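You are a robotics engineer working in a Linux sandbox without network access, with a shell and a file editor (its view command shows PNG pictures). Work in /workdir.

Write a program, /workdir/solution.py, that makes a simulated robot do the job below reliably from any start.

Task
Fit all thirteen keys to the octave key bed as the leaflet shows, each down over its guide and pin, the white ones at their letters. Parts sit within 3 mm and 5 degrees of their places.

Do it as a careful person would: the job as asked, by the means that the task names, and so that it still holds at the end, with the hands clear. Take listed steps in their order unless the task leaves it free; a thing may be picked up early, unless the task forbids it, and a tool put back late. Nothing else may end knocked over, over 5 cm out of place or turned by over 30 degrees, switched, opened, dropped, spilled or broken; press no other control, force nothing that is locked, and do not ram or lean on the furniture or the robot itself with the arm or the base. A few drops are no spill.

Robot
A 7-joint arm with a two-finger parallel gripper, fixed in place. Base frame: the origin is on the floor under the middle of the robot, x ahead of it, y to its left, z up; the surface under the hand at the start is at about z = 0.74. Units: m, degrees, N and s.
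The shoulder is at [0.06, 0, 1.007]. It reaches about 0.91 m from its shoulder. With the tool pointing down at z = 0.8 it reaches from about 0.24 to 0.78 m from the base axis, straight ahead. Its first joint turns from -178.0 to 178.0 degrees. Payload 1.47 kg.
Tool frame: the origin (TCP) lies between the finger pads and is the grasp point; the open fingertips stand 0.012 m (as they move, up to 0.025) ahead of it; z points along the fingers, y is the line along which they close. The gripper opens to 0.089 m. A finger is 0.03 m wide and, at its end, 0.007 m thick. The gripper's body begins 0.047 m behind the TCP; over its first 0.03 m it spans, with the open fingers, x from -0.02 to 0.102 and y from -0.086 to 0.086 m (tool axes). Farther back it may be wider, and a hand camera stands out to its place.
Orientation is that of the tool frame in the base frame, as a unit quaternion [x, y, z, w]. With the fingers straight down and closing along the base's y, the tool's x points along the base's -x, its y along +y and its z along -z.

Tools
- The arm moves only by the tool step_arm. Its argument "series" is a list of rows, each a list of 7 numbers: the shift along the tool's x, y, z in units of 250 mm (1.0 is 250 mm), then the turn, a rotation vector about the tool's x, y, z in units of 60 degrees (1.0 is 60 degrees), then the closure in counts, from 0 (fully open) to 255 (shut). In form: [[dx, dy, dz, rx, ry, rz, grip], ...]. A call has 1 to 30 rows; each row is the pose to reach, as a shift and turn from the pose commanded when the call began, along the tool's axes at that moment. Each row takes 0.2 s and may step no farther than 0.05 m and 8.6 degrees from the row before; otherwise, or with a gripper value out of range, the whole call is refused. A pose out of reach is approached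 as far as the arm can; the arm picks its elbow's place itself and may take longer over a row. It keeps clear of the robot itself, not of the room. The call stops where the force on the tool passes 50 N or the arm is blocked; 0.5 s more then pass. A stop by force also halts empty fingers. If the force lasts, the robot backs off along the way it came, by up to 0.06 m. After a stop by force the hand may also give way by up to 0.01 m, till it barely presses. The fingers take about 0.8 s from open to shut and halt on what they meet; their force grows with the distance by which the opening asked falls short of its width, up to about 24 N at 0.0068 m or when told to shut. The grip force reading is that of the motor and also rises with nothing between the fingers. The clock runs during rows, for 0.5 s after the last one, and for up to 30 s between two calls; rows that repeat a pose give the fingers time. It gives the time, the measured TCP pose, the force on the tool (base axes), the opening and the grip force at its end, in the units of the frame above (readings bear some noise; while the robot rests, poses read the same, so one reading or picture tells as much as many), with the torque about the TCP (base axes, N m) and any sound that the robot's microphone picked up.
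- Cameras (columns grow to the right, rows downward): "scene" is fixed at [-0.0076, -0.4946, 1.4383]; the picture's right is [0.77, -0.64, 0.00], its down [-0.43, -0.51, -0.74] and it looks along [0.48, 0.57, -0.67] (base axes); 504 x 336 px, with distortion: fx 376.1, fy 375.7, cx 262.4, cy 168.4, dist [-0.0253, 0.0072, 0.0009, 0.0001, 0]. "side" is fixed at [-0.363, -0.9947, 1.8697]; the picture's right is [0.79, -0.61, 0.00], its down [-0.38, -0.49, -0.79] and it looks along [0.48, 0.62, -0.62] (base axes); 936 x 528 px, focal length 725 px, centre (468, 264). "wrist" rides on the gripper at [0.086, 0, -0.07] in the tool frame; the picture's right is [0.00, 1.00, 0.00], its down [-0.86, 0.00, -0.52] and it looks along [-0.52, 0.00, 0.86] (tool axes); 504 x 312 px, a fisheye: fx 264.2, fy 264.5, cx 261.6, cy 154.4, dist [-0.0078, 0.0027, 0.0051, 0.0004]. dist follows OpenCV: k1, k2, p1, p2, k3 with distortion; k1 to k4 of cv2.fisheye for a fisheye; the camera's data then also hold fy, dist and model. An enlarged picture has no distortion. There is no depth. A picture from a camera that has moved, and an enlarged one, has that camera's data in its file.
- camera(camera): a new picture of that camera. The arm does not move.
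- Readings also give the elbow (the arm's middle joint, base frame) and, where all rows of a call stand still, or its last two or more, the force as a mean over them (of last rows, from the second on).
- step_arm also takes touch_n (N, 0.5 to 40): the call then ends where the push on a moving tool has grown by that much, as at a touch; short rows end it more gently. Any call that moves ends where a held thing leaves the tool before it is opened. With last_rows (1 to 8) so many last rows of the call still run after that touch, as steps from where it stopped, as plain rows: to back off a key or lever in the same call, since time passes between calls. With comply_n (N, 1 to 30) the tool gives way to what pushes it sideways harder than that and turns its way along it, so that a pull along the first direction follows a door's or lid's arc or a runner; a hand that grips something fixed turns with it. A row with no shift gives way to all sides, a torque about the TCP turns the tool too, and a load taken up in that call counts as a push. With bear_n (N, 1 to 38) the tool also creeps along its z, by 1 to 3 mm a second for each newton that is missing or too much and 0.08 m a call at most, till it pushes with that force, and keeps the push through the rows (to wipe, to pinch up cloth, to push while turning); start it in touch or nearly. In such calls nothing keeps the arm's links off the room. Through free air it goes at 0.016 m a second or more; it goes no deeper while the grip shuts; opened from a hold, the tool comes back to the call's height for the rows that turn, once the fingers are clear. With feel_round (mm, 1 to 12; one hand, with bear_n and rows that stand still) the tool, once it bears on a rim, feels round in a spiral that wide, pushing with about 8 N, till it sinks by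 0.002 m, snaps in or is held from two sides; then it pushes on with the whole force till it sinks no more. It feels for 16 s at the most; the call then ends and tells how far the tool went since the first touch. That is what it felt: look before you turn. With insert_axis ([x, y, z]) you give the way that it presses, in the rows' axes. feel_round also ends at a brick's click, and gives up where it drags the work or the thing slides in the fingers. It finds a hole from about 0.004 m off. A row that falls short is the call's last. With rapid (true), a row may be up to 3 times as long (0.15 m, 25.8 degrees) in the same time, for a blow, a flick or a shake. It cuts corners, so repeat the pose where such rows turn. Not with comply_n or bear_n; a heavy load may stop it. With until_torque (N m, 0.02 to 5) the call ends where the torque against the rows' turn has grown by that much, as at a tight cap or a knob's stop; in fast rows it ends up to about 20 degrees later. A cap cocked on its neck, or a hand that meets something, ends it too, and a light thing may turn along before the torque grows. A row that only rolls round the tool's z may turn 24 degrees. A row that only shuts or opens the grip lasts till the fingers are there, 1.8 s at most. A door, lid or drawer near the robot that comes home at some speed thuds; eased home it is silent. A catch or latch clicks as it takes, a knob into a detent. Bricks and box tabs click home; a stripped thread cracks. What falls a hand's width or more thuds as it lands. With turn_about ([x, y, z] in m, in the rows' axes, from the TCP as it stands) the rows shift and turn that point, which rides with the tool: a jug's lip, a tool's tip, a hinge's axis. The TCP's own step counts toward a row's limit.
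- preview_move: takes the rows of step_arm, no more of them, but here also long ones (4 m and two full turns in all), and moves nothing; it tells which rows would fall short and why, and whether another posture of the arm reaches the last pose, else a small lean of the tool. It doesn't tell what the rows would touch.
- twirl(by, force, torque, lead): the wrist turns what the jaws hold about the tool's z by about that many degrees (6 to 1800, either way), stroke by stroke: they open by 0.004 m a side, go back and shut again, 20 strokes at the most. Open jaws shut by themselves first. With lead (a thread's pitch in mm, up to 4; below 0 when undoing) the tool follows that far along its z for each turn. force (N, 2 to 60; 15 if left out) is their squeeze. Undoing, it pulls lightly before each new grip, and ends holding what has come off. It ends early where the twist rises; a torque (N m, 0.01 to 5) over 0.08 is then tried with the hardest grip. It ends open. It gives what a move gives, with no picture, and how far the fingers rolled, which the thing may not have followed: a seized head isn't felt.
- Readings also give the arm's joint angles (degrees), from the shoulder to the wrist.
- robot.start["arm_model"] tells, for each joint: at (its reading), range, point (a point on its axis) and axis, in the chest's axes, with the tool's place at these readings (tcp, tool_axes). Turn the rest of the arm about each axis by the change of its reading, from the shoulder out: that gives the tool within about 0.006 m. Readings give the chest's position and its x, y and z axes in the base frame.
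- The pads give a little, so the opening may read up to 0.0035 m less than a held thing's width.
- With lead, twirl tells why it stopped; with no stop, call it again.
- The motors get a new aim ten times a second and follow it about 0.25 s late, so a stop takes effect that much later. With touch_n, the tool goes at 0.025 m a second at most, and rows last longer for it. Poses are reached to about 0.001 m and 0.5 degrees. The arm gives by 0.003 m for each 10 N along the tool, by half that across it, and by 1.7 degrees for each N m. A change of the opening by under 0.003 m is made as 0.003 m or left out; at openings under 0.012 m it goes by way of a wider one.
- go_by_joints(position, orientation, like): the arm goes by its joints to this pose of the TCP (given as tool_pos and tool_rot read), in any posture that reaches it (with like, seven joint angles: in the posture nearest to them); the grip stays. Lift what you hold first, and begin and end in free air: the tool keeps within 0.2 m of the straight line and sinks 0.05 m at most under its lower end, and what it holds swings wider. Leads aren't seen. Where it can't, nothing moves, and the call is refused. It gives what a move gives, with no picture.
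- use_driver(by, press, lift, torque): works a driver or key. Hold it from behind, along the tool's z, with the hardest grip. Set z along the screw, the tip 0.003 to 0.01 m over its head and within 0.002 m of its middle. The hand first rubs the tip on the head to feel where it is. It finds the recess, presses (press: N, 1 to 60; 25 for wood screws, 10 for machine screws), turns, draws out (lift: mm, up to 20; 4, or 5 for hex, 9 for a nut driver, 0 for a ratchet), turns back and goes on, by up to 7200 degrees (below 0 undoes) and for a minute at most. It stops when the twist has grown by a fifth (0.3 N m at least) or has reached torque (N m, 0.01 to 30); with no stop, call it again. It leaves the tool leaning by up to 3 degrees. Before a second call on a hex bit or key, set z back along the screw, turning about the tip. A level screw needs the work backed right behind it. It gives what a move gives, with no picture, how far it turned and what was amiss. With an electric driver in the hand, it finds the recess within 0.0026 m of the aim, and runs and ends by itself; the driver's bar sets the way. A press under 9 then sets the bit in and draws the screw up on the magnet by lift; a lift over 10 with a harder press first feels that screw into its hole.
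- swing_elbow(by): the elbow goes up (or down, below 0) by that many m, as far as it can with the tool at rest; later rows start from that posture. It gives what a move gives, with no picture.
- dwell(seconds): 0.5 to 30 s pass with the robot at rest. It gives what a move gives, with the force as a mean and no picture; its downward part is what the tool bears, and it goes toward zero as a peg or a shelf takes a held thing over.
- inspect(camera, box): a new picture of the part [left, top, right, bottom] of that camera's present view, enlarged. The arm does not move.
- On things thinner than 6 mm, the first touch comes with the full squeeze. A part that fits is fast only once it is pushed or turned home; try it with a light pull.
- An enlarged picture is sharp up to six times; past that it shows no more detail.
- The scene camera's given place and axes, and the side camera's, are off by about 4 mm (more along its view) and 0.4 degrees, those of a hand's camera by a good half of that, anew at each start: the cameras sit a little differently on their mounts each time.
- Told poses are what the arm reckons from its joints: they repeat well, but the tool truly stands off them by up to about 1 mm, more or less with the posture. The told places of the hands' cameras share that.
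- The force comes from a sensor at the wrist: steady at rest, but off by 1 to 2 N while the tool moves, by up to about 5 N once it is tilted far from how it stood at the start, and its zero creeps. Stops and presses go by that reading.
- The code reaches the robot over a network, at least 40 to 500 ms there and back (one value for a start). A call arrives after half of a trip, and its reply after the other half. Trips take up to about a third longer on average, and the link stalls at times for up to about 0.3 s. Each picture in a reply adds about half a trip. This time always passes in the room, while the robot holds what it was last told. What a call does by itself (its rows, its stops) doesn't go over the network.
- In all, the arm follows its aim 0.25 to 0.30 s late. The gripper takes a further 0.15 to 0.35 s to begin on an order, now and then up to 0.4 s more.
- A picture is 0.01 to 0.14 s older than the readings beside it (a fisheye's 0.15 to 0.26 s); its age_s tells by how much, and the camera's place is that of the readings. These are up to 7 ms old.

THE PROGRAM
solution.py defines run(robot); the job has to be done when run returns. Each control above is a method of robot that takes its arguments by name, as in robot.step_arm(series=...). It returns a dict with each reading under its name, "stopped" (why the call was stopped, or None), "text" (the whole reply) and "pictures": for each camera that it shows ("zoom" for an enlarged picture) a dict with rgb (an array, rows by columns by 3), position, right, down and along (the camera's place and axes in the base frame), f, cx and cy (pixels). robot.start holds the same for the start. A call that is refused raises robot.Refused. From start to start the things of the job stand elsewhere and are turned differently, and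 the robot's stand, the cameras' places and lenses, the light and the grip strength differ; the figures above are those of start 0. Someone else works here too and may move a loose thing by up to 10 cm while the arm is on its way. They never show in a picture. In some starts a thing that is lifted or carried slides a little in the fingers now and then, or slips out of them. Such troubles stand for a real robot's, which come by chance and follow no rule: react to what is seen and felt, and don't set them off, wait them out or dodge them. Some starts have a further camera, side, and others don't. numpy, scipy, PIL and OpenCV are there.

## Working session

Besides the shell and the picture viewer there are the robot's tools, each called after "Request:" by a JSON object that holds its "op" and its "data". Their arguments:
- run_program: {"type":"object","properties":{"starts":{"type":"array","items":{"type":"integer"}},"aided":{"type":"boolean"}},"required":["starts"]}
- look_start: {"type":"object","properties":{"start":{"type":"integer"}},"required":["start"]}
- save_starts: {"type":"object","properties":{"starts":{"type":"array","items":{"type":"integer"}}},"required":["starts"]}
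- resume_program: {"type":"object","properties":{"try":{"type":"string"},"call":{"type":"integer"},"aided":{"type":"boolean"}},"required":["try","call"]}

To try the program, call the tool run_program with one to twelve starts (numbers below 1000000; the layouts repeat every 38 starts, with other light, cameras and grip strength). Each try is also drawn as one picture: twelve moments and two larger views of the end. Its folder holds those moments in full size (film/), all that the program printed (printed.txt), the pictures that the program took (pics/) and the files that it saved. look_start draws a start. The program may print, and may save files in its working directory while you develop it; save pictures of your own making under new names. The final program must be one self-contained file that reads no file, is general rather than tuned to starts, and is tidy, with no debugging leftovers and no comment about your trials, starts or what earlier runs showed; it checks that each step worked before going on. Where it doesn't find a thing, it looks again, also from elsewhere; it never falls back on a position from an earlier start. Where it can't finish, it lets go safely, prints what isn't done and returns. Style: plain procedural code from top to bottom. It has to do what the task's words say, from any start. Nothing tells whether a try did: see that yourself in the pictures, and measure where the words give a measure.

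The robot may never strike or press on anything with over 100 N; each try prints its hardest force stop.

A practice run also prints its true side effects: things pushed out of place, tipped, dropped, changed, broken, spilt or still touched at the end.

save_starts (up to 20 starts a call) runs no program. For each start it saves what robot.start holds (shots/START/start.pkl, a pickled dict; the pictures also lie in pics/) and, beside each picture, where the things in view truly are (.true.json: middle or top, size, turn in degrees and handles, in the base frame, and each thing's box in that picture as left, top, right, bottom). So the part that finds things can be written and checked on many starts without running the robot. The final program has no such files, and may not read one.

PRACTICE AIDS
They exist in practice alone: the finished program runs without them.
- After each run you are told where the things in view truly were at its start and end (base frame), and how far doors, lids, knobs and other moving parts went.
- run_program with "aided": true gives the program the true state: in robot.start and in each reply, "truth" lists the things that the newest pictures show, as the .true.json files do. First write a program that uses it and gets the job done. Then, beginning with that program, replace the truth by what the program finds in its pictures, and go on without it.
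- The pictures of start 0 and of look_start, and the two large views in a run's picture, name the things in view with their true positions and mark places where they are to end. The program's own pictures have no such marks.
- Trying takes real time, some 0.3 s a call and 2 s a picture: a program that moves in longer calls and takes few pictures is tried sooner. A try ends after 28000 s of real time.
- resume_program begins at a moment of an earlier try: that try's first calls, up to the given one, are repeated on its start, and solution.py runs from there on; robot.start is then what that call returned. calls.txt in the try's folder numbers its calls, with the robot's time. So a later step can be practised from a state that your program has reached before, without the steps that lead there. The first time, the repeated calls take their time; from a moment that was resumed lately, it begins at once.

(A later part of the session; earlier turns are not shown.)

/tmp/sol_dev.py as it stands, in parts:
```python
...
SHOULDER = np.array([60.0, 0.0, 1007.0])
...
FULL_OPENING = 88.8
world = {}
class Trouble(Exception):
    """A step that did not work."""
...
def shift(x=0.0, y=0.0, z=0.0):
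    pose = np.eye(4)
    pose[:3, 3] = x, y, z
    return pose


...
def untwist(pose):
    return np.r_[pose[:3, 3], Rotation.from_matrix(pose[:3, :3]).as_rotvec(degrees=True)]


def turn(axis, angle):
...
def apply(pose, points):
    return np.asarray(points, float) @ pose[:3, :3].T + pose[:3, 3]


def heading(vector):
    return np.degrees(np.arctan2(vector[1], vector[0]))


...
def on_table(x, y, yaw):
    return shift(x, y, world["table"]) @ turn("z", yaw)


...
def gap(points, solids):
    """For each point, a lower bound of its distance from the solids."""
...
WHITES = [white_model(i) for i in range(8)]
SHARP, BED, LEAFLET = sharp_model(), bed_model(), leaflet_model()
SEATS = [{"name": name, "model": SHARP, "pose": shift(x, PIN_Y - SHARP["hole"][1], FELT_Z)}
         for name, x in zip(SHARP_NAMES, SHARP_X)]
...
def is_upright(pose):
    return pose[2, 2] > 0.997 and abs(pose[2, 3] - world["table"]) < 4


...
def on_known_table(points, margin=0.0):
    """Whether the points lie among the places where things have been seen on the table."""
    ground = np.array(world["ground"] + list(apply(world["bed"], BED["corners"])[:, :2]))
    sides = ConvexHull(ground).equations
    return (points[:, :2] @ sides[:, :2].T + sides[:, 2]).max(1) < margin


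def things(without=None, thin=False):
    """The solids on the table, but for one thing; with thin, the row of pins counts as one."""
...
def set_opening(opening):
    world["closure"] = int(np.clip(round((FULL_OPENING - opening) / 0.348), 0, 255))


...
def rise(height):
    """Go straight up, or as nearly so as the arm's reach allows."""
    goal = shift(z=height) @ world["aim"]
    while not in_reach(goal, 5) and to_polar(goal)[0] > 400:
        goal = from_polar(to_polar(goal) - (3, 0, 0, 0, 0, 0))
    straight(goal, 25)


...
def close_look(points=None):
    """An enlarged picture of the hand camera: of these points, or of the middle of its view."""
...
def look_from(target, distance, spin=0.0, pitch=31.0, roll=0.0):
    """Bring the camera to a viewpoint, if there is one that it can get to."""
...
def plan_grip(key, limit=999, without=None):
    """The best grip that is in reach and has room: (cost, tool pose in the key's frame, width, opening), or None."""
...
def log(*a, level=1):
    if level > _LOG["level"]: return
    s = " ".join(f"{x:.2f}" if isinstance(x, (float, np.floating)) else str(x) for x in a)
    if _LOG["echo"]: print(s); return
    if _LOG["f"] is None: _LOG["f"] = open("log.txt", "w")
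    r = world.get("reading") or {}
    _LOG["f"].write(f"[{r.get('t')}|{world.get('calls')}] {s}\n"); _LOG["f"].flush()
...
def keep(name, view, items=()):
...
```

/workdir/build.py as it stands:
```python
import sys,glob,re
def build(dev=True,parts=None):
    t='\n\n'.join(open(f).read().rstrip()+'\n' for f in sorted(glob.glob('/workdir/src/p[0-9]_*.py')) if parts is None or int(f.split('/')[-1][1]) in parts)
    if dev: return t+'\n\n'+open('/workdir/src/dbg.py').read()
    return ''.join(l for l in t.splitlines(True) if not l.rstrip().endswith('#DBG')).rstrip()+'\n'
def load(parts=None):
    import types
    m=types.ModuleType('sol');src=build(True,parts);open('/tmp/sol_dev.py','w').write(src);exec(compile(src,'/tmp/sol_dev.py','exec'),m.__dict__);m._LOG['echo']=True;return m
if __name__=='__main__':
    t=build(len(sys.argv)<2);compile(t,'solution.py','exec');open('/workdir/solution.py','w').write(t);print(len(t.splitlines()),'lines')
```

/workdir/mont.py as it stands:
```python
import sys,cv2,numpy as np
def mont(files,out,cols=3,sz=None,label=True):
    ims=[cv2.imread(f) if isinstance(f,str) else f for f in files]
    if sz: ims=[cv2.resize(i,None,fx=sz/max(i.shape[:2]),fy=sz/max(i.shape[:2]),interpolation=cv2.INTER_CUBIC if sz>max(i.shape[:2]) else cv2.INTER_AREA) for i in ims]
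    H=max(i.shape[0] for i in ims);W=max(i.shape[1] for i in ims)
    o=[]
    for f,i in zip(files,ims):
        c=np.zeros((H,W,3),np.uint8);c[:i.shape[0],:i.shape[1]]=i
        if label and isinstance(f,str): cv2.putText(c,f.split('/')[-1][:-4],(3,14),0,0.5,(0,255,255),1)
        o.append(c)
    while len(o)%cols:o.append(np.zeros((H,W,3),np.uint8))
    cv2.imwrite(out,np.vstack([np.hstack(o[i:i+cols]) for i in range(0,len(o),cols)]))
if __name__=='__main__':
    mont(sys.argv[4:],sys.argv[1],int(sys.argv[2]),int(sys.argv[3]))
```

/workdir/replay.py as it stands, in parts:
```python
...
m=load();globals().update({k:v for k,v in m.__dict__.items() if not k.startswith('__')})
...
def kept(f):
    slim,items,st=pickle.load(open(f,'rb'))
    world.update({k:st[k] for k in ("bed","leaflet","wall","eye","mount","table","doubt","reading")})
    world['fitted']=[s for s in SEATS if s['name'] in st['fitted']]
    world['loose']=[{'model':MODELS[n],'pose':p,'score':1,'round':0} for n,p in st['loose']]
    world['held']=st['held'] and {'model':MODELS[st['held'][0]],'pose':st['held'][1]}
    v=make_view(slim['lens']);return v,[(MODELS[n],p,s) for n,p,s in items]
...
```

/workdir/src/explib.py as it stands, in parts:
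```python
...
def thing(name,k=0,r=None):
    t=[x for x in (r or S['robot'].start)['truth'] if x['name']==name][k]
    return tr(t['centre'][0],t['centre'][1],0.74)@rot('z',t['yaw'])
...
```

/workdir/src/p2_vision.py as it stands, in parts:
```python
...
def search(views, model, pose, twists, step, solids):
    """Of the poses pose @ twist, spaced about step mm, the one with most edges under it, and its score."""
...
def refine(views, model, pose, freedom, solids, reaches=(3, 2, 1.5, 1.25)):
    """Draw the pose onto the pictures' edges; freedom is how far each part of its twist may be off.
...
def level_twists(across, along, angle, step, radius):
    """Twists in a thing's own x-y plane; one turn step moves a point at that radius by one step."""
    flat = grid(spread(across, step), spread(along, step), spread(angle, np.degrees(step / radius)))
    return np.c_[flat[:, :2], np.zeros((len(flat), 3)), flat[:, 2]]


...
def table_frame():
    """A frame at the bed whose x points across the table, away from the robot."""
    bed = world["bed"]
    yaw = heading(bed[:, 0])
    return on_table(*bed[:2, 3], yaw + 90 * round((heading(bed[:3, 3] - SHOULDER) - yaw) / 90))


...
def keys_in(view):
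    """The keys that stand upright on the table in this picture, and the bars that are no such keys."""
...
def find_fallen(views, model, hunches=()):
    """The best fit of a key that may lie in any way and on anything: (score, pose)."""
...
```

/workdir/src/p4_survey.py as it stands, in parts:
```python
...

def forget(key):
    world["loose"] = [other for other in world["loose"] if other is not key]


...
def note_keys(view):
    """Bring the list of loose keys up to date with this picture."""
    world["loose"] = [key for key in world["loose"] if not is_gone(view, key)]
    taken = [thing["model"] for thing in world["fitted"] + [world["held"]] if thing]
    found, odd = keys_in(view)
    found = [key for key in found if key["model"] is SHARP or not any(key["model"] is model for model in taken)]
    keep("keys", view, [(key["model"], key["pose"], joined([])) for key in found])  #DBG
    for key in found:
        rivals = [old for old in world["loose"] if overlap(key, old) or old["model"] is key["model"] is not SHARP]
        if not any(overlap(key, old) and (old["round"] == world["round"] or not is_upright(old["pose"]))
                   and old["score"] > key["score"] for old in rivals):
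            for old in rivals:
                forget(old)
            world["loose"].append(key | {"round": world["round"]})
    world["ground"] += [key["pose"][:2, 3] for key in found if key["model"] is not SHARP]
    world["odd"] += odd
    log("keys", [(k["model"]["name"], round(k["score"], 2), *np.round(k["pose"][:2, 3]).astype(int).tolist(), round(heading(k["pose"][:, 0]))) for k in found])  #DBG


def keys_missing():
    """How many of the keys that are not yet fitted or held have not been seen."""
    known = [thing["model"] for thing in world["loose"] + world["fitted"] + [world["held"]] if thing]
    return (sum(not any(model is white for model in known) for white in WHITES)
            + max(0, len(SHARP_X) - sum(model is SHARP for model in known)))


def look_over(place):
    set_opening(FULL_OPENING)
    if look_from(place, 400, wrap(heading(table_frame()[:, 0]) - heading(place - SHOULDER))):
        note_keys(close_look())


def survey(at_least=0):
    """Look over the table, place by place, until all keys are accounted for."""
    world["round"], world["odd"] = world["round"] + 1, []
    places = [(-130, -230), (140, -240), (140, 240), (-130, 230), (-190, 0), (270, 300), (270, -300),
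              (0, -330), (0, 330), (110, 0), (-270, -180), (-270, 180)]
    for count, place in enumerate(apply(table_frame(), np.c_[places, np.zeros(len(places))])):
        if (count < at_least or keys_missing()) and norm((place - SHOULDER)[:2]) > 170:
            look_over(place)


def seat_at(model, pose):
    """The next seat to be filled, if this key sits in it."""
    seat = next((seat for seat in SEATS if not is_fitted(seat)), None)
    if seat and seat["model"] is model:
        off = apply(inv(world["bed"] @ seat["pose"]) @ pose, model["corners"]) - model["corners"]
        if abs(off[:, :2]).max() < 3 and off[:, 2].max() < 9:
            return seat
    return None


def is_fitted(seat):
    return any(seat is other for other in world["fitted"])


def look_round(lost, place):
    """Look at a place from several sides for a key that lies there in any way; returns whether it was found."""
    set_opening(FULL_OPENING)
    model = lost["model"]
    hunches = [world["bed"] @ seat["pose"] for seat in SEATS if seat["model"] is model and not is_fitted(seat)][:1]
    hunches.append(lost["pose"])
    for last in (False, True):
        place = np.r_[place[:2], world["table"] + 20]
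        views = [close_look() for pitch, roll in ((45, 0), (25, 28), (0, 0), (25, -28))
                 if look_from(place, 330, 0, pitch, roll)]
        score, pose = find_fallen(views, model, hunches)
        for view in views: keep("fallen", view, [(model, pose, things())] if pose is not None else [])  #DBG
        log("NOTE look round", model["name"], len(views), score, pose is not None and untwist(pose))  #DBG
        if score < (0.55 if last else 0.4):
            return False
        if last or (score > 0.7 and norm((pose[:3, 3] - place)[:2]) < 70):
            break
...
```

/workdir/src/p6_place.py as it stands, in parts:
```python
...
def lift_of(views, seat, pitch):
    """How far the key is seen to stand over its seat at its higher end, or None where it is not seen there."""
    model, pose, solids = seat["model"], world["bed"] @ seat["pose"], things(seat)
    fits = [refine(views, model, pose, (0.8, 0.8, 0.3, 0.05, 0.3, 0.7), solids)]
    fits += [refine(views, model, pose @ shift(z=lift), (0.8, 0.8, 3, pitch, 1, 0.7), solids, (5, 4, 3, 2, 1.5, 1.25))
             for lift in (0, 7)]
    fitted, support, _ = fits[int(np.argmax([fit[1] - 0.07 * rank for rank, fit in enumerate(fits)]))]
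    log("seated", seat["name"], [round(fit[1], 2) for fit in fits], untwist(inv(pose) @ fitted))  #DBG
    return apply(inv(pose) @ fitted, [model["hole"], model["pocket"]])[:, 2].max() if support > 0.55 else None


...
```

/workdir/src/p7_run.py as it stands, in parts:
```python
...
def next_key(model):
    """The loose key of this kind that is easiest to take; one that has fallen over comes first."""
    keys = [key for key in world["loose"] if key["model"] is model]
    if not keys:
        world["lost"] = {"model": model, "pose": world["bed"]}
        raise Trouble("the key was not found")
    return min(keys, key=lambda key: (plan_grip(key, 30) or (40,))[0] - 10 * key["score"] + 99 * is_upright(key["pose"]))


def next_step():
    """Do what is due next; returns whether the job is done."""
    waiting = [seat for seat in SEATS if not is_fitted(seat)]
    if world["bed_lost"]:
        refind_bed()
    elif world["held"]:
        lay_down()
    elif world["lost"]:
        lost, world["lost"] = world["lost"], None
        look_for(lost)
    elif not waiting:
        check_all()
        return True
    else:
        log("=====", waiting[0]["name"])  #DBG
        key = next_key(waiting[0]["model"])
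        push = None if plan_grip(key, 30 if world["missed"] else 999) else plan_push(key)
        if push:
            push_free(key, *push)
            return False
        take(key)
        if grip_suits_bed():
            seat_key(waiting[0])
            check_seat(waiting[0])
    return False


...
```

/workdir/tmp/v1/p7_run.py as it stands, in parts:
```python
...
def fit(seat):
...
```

```bash
cd /workdir && python3 - <<'EOF'
p='src/p4_survey.py';s=open(p).read()
s=s.replace('''    taken = [thing["model"] for thing in world["fitted"] + [world["held"]] if thing]
    found, odd = keys_in(view)
    found = [key for key in found if key["model"] is SHARP or not any(key["model"] is model for model in taken)]
''','''    found, odd = keys_in(view)
    found = [key for key in found if still_to_take(key["model"])]
''')
old=s[s.index("def keys_missing"):s.index("def look_over")]
s=s.replace(old,'')
s=s.replace('''def forget(key):''','''def is_fitted(seat):
    return any(seat is other for other in world["fitted"])


def still_to_take(model):
    """How many keys of this kind are neither fitted nor held."""
    taken = [thing for thing in world["fitted"] + [world["held"]] if thing and thing["model"] is model]
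    return sum(seat["model"] is model for seat in SEATS) - len(taken)


def loose_keys(model):
    return [key for key in world["loose"] if key["model"] is model]


def is_missing(model):
    return len(loose_keys(model)) < still_to_take(model)


def forget(key):''',1)
old=s[s.index("def survey("):]
new='''def survey(at_least=0):
    """Look over the table, place by place and each time a little elsewhere, until all keys are accounted for."""
    aside = turn("z", 137 * world["round"])[:2, 0] * 50 * (world["round"] > 0)
    world["round"], world["odd"] = world["round"] + 1, []
    places = np.array([(-130, -230), (140, -240), (140, 240), (-130, 230), (-190, 0), (270, 300), (270, -300),
                       (0, -330), (0, 330), (110, 0), (-270, -180), (-270, 180)]) + aside
    for count, place in enumerate(apply(table_frame(), np.c_[places, np.zeros(len(places))])):
        if (count < at_least or any(map(is_missing, WHITES + [SHARP]))) and norm((place - SHOULDER)[:2]) > 170:
            look_over(place)


def look_round(lost, place):
    """Look at a place from several sides for a key that lies there in any way: (score, pose)."""
    set_opening(FULL_OPENING)
    model = lost["model"]
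    hunches = [world["bed"] @ seat["pose"] for seat in SEATS if seat["model"] is model and not is_fitted(seat)][:1]
    hunches.append(lost["pose"])
    for _ in range(2):
        place = np.r_[place[:2], world["table"] + 20]
        views = [close_look() for pitch, roll in ((45, 0), (25, 28), (0, 0), (25, -28))
                 if look_from(place, 330, 0, pitch, roll)]
        score, pose = find_fallen(views, model, hunches)
        for view in views: keep("fallen", view, [(model, pose, things())] if pose is not None else [])  #DBG
        log("NOTE look round", model["name"], len(views), score, pose is not None and untwist(pose))  #DBG
        if score < 0.4 or (score > 0.7 and norm((pose[:3, 3] - place)[:2]) < 70):
            break
        place, hunches = pose[:3, 3], hunches + [pose]
    return score, pose


def note_fallen(model, pose):
    """List a key that was found again: as fitted where it sits in the seat that is due, and else as loose."""
    seat = next(seat for seat in SEATS if seat["model"] is model and not is_fitted(seat))
    off = apply(inv(world["bed"] @ seat["pose"]) @ pose, model["corners"]) - model["corners"]
    if abs(off[:, :2]).max() < 3 and off[:, 2].max() < 9:
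        world["fitted"].append(seat)
        return
    if abs(apply(pose, model["corners"])[:, 2].min() - world["table"]) < 4 and pose[2, 2] > 0.995:
        pose = on_table(*pose[:2, 3], heading(pose[:, 0]))
    world["loose"].append({"model": model, "pose": pose, "score": 1.0, "round": world["round"]})


def look_for(lost):
    """Find a key that is not where it was: first nearby, then all over the table."""
    model, place = lost["model"], np.r_[lost["pose"][:2, 3], world["table"]]
    world["round"] += 1
    rise(max(0.0, world["table"] + 190 - world["aim"][2, 3]))
    if not lost.get("fell"):
        look_over(place)
        if not is_missing(model):
            return
    best, seen = look_round(lost, place), [place]
    if best[0] < 0.7:
        survey()
        odd = [spot for light, spot in world["odd"] if light == (model is not SHARP)
               and on_known_table(spot[None], 120)[0] and gap(spot[None], things())[0] > 12]
        for spot in sorted(odd + [world["bed"][:3, 3]], key=lambda spot: norm(spot - place)):
            if is_missing(model) and best[0] < 0.7 and len(seen) < 6 and min(norm(spot - seen, axis=1)) > 60:
                best = max(best, look_round(lost, spot), key=lambda fit: fit[0])
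                seen.append(spot)
    if best[0] > (0.55 if is_missing(model) else 0.7):
        note_fallen(model, best[1])
'''
s=s.replace(old,new)
open(p,'w').write(s)
p='src/p7_run.py';s=open(p).read()
s=s.replace('''    keys = [key for key in world["loose"] if key["model"] is model]
    if not keys:
        world["lost"] = {"model": model, "pose": world["bed"]}
        raise Trouble("the key was not found")
    return min(keys, key=lambda key: (plan_grip(key, 30) or (40,))[0] - 10 * key["score"] + 99 * is_upright(key["pose"]))
''','''    if not loose_keys(model):
        survey()
    if not loose_keys(model):
        world["lost"] = {"model": model, "pose": world["bed"], "fell": True}
        raise Trouble("the key was not found")
    return min(loose_keys(model),
               key=lambda key: (plan_grip(key, 30) or (40,))[0] - 20 * key["score"] + 99 * is_upright(key["pose"]))
''')
s=s.replace('''    waiting = [seat for seat in SEATS if not is_fitted(seat)]
    if world["bed_lost"]:''','''    waiting = [seat for seat in SEATS if not is_fitted(seat)]
    world["loose"] = [key for key in world["loose"] if still_to_take(key["model"])]
    if world["bed_lost"]:''')
open(p,'w').write(s)
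EOF
grep -n "keys_missing\|seat_at" src/*.py; grep -n "seated high C\|NOTE press" runs/02[134]_start*/log.txt | awk -F'seated' '{print $1 $2}' | cut -c1-150 | grep -B1 -A1 press; cat /tmp/s.py
```

```text
runs/021_start1/log.txt:1119:[833.5|475]  high C [0.92, 0.64] 272 [-0.44 -0.44  0.31  0.06  0.83  0.06]
runs/021_start12/log.txt:852:[573.7|344] NOTE press G
runs/021_start12/log.txt:1260:[873.1|537]  high C [1.0, 1.0] 80 [ 0.24 -0.87  0.6   0.23  0.07 -0.14]
--
runs/021_start22/log.txt:1080:[862.3|461]  high C [0.96, 0.68] 76 [-0.13  1.88  4.68  1.93 -0.04  0.11]
runs/021_start22/log.txt:1081:[862.3|461] NOTE press high C
runs/021_start22/log.txt:1088:[869.1|465]  high C [0.93, 0.93] 58 [-0.19  2.1   4.93  1.17  0.13  0.05]
--
runs/021_start3/log.txt:1072:[756.9|414]  high C [0.88, 0.62] 74 [-0.3   1.08  3.52  1.98 -0.25  0.14]
runs/021_start3/log.txt:1073:[756.9|414] NOTE press high C
runs/021_start3/log.txt:1080:[763.8|418]  high C [0.8, 0.87] 66 [-0.36  1.58  3.71  1.66 -0.09  0.06]
--
runs/021_start37/log.txt:1100:[663.3|431]  high C [0.86, 0.62] 76 [ 0.06  1.73  5.2   2.8  -0.    0.19]
runs/021_start37/log.txt:1101:[663.3|431] NOTE press high C
runs/021_start37/log.txt:1108:[668.6|435]  high C [1.0, 0.8] 58 [ 0.43 -0.04  0.57  0.14  0.07 -0.05]
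--
runs/024_start30/log.txt:1075:[644.0|406]  high C [0.74, 0.82, 0.68] [ 0.63  2.32  4.    0.01  0.1  -0.19]
runs/024_start30/log.txt:1076:[644.0|406] NOTE press high C
runs/024_start30/log.txt:1083:[649.8|410]  high C [1.0, 0.93, 0.91] [ 0.29 -0.98  0.06  0.    0.   -0.17]
--
runs/024_start34/log.txt:1192:[777.2|456]  high C [0.5, 0.69, 0.65] [ 0.37  4.03  6.43  0.01 -0.14  0.12]
runs/024_start34/log.txt:1193:[777.2|456] NOTE press high C
runs/024_start34/log.txt:1200:[783.5|460]  high C [0.42, 0.68, 0.81] [0.3  0.48 9.18 0.   0.06 0.13]
from replay import *
_LOG=m._LOG;_LOG['level']=0
R={}
for f in sorted(glob.glob('runs/021_*/dbg/*_seated.pkl')):
    v,items=kept(f);model,pose,_=items[0]
    seat=[s for s in SEATS if np.allclose(world['bed']@s['pose'],pose)][0]
    l=lift_of(v,seat,0.05)
    R.setdefault('sharp' if model is SHARP else seat['name'],[]).append(-99 if l is None else round(l,1))
for k,v in R.items(): print(k,sorted(v))
```

```bash
cd /workdir && sed -n 1185,1260p runs/024_start34/log.txt | grep -v follow | cut -c1-200; ls runs/024_start34/dbg | tail -24 | grep jpg; python3 mont.py tmp/fs.png 3 500 $(ls runs/024_start34/dbg/*seated.jpg | tail -2) $(ls runs/024_start30/dbg/*seated.jpg | tail -2 | head -1)
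```

```text
[773.2|453] hole 0.50
[773.2|453] bed from here 0.85 27 [ 0.27  0.66 -0.2   0.01 -0.    0.1 ] aim [-0.25  0.25 -0.5  -0.1  -0.09 -0.51]
[773.2|453] kept dbg/093_seat
[773.2|453] before letting go [ 0.08 -1.86 27.79  0.4  -1.86 28.04]
[777.2|456] kept dbg/094_seated
[777.2|456] seated high C [0.5, 0.69, 0.65] [ 0.37  4.03  6.43  0.01 -0.14  0.12]
[777.2|456] NOTE press high C
[777.2|456] travel [540.52  48.57 844.2    0.22  -0.02  -2.34] 2 1
[779.1|457]   miss [-0.09  0.04 -0.1   0.29 -0.04  0.34] [66.7, 22.8, -20.0, 109.7, 10.8, 49.2, -4.8]
[783.5|460] kept dbg/095_seated
[783.5|460] seated high C [0.42, 0.68, 0.81] [0.3  0.48 9.18 0.   0.06 0.13]
[783.5|460] TROUBLE the key high C is not down in its seat
[785.6|461] travel [515.93  48.42 984.92  -0.01 -30.    -0.02] 2 5
[787.9|462]   miss [ 0.07  0.24  0.52  0.31 -0.13 -0.03] [69.1, -9.4, -20.8, 135.7, -6.7, 23.3, 4.7]
[787.9|463] travel [546.62  36.99 963.47  30.76 -20.28   5.08] 2 6
[790.8|464]   miss [-0.25  0.18  0.37  0.14  0.03  0.22] [67.9, 9.1, -44.0, 116.7, 52.5, 54.7, -47.9]
[793.2|466] posture [ 67.9   9.1 -44.  116.7  52.5  54.7 -47.9] [ 26.26   6.53   0.   117.43  46.11  50.41 -44.22] [24.7, 6.4, 1.6, 117.5, 45.7, 50.3, -44.0] dev 6.08 [-0.4  -0.39 -0.04  0.04 -0.12  0
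[793.2|466] travel [638.19  48.42 991.05  -0.     0.    -0.01] 2 6
[795.7|467]   miss [ 0.38  0.35  0.25 -0.06 -0.15 -0.16] [47.1, 35.5, 2.1, 63.6, -1.2, 81.1, 0.4]
[795.7|468] travel [546.67  59.84 963.32 -30.77 -20.27  -5.11] 2 6
[798.6|469]   miss [ 0.12 -0.27  0.05  0.17  0.15  0.21] [69.2, 6.5, 1.4, 117.5, -46.1, 50.3, 44.6]
[798.6|470] fallen 34 [0.89, 0.89, 0.89, 0.87, 0.83, 0.82, 0.82, 0.82, 0.73, 0.73, 0.73, 0.73] turned [0.82, 0.55, 0.71, 0.58, 0.0, 0.0, 0.0, 0.0]
[798.6|470] kept dbg/096_fallen
[798.6|470] kept dbg/097_fallen
[798.6|470] kept dbg/098_fallen
[798.6|470] kept dbg/099_fallen
[798.6|470] NOTE look round high C 4 0.89 [451.14 440.47 760.09   0.93   1.89 -43.53]
[798.6|470] travel [581.26  48.3  947.44  25.58 -17.26   3.51] 2 9
[809.4|471]   miss [-0.07  0.8   0.11  0.17  0.02  0.04] [38.9, 13.9, 1.1, 109.1, 37.4, 49.1, -34.9]
[809.4|472] bed at the end 0.87 [ 0.07  0.49  0.82 -0.03 -0.11  0.04]
[809.4|472] kept dbg/100_final
[809.4|472] travel [581.29  63.94 947.35 -25.58 -17.25  -3.53] 2 8
[812.8|473]   miss [ 0.13 -0.44 -0.22 -0.2  -0.04  0.21] [77.0, 14.0, -5.0, 109.1, -36.3, 48.9, 34.5]
[812.8|474] bed at the end 0.86 [ 0.07 -0.65 -0.39  0.01  0.01  0.05]
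[812.8|474] kept dbg/101_final
[812.8|474] seated C sharp [0.79, 0.83, 0.51] [-0.29  0.04 -0.46  0.    0.19  0.24]
[812.8|474] seated D sharp [0.73, 0.75, 0.38] [ 0.39  0.03 -0.42  0.01 -0.02  0.02]
[812.8|474] seated F sharp [0.71, 0.73, 0.61] [-0.38 -0.12 -0.53  0.    0.08  0.19]
[812.8|474] seated G sharp [0.71, 0.75, 0.76] [ 0.31 -0.63 -0.45 -0.   -0.04 -0.02]
[812.8|474] seated A sharp [0.76, 0.73, 0.59] [-0.48 -0.53 -0.31  0.01  0.03 -0.11]
[812.8|474] seated low C [0.79, 0.75, 0.57] [ 0.16 -0.35  0.67 -0.   -0.38 -0.18]
[812.8|474] seated D [0.82, 0.85, 0.84] [-0.29 -0.26  0.75 -0.    0.11 -0.05]
[812.8|474] seated E [0.78, 0.78, 0.85] [-0.29 -0.45  0.37 -0.01 -0.12 -0.1 ]
[812.8|474] seated F [0.87, 0.88, 0.85] [ 0.06 -0.4   0.27 -0.    0.   -0.2 ]
[812.8|474] seated G [0.8, 0.76, 0.77] [ 0.15 -0.31  0.74  0.02 -0.08  0.1 ]
[812.8|474] seated A [0.86, 0.83, 0.84] [-0.1  -0.07  0.69  0.01  0.11 -0.1 ]
[812.8|474] seated B [0.92, 0.92, 0.81] [ 0.04 -0.44  0.26 -0.01  0.22  0.15]
[812.8|474] seated high C [0.8, 0.83, 0.61] [ 0.53 -0.11  0.52 -0.    0.46  0.05]
090_confirm.jpg
091_seat.jpg
092_seat.jpg
093_seat.jpg
094_seated.jpg
095_seated.jpg
096_fallen.jpg
097_fallen.jpg
098_fallen.jpg
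099_fallen.jpg
100_final.jpg
101_final.jpg
```

View /workdir/tmp/fs.png

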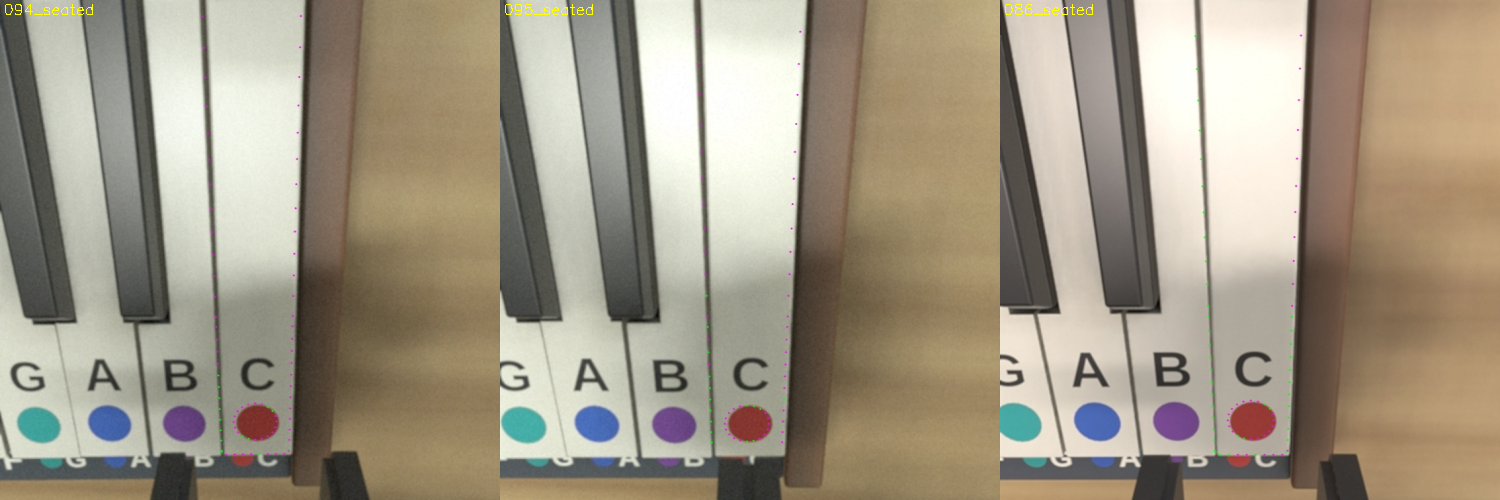

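```bash
cd /workdir && python3 - <<'EOF'
p='src/p6_place.py';s=open(p).read()
s=s.replace('''    fits = [refine(views, model, pose, (0.8, 0.8, 0.3, 0.05, 0.3, 0.7), solids)]
    fits += [refine(views, model, pose @ shift(z=lift), (0.8, 0.8, 3, pitch, 1, 0.7), solids, (5, 4, 3, 2, 1.5, 1.25))
             for lift in (0, 7)]
''','''    near, _ = search(views, model, pose, level_twists(1.6, 1.2, 0.8, 0.4, 60), 0.4, solids)
    fits = [refine(views, model, near, (0.8, 0.8, 0.3, 0.05, 0.3, 0.7), solids, (2, 1.5, 1.25))]
    fits += [refine(views, model, pose @ shift(z=lift), (0.8, 0.8, 3, pitch, 1, 0.7), solids, (5, 4, 3, 2, 1.5, 1.25))
             for lift in (0, 7)]
''')
open(p,'w').write(s)
EOF
cat > /tmp/s.py <<'EOF'
from replay import *
from multiprocessing import Pool
_LOG=m._LOG;_LOG['level']=0
def job(f):
    v,items=kept(f);model,pose,_=items[0]
    seat=[s for s in SEATS if np.allclose(world['bed']@s['pose'],pose)][0]
    l=lift_of(v,seat,0.05)
    # pretend the bed is 5 mm lower, so that the key stands 5 mm over its seat
    world['bed']=shift(z=-6)@world['bed']
    l2=lift_of(v,seat,0.05)
    return f,'sharp' if model is SHARP else seat['name'],-99 if l is None else round(l,1),-99 if l2 is None else round(l2,1)
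with Pool(2) as p: R=p.map(job,sorted(glob.glob('runs/02[134]_*/dbg/*_seated.pkl')))
for n in sorted({r[1] for r in R}):
    a=np.array([r[2:] for r in R if r[1]==n]);print(n,len(a),np.percentile(a[:,0],[0,5,50,95,100]),np.percentile(a[:,1],[0,5,25,50,95,100]))
for r in R:
    if abs(r[2])>2.5: print(r)
EOF
OMP_NUM_THREADS=1 python3 - < /tmp/s.py
```

```text
A 32 [0.   0.06 0.3  0.4  0.5 ] [6.   6.17 6.4  6.65 7.34 7.5 ]
B 32 [-0.2  -0.2  -0.    0.24  0.3 ] [5.6  5.6  5.88 6.1  6.75 6.9 ]
D 32 [0.  0.  0.2 0.3 0.3] [6.   6.1  6.3  6.4  6.84 7.  ]
E 32 [-0.2 -0.2  0.   0.2  0.3] [5.6  5.66 6.   6.2  7.47 8.6 ]
F 32 [-0.2 -0.1  0.1  0.2  0.2] [5.5  5.71 6.07 6.2  6.8  6.8 ]
G 33 [0.   0.06 0.3  0.44 1.3 ] [6.   6.2  6.5  6.7  7.24 7.6 ]
high C 36 [-0.2  -0.2   0.    0.23  0.3 ] [ 5.4   5.7   6.2   6.65 11.5  13.5 ]
low C 32 [0.  0.  0.2 0.4 0.5] [6.   6.   6.38 6.7  7.5  7.5 ]
sharp 160 [-1.4 -1.1 -0.4 -0.2 -0.1] [-3.    0.    0.1   3.65  5.5   5.8 ]
```

```bash
cd /workdir && cat > /tmp/s2.py <<'EOF'
from replay import *
from multiprocessing import Pool
_LOG=m._LOG;_LOG['level']=0
def job(r):
    fs=sorted(glob.glob(r+'/dbg/*_final.pkl'))[-2:]
    views=[]
    for f in fs:
        v,items=kept(f);v['camera']=pickle.load(open(f,'rb'))[0]['camera'];views.append(v)
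    bed=world['bed'].copy();out=[]
    for seat in SEATS:
        row=[]
        for dz in (0,4,8):
            world['bed']=shift(z=-dz)@bed
            l=lift_of(views,seat,2);row.append(-99 if l is None else l)
        out.append(row)
    return out
with Pool(2) as p: R=np.array(p.map(job,[r for r in sorted(glob.glob('runs/02[134]_start*')) if glob.glob(r+'/dbg/*_final.pkl')]))
for i,seat in enumerate(SEATS):
    print(seat['name'],*[np.percentile(R[:,i,k],[0,10,50,100]) for k in range(3)])
EOF
OMP_NUM_THREADS=1 python3 - < /tmp/s2.py
```

```text
C sharp [-0.46 -0.33 -0.1   0.82] [3.56 3.8  4.23 5.56] [-99.    -0.24   8.16   9.45]
D sharp [-0.42 -0.38 -0.1   0.75] [-0.02  3.6   3.92  4.93] [-1.43 -0.29  7.82  9.15]
F sharp [-0.53 -0.28 -0.02  0.72] [3.5  3.83 4.17 5.45] [-0.26  7.77  8.17  9.41]
G sharp [-0.46 -0.24 -0.03  0.77] [0.34 3.74 4.15 4.9 ] [-0.36  7.58  8.15  8.98]
A sharp [-0.32 -0.28 -0.03  0.75] [0.13 3.74 3.98 4.78] [-0.36 -0.23  7.75  8.75]
low C [0.33 0.37 0.46 0.67] [4.44 4.66 5.03 5.71] [8.4  8.45 8.93 9.67]
D [0.36 0.39 0.52 0.82] [4.44 4.51 4.85 5.34] [8.46 8.51 8.92 9.46]
E [0.14 0.21 0.33 0.51] [4.21 4.25 4.38 5.88] [ 8.26  8.31  8.43 10.38]
F [0.21 0.23 0.3  0.48] [4.26 4.27 4.41 4.95] [8.24 8.28 8.4  8.77]
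G [0.37 0.41 0.53 0.78] [4.49 4.52 4.86 5.34] [8.41 8.52 8.81 9.29]
A [0.39 0.4  0.52 1.24] [4.5  4.55 4.82 5.32] [8.5  8.53 8.82 9.34]
B [0.06 0.13 0.23 0.66] [4.21 4.29 4.37 5.17] [8.22 8.29 8.42 9.19]
high C [0.16 0.2  0.31 0.53] [2.02 4.25 4.38 4.94] [8.18 8.26 8.39 8.97]
```

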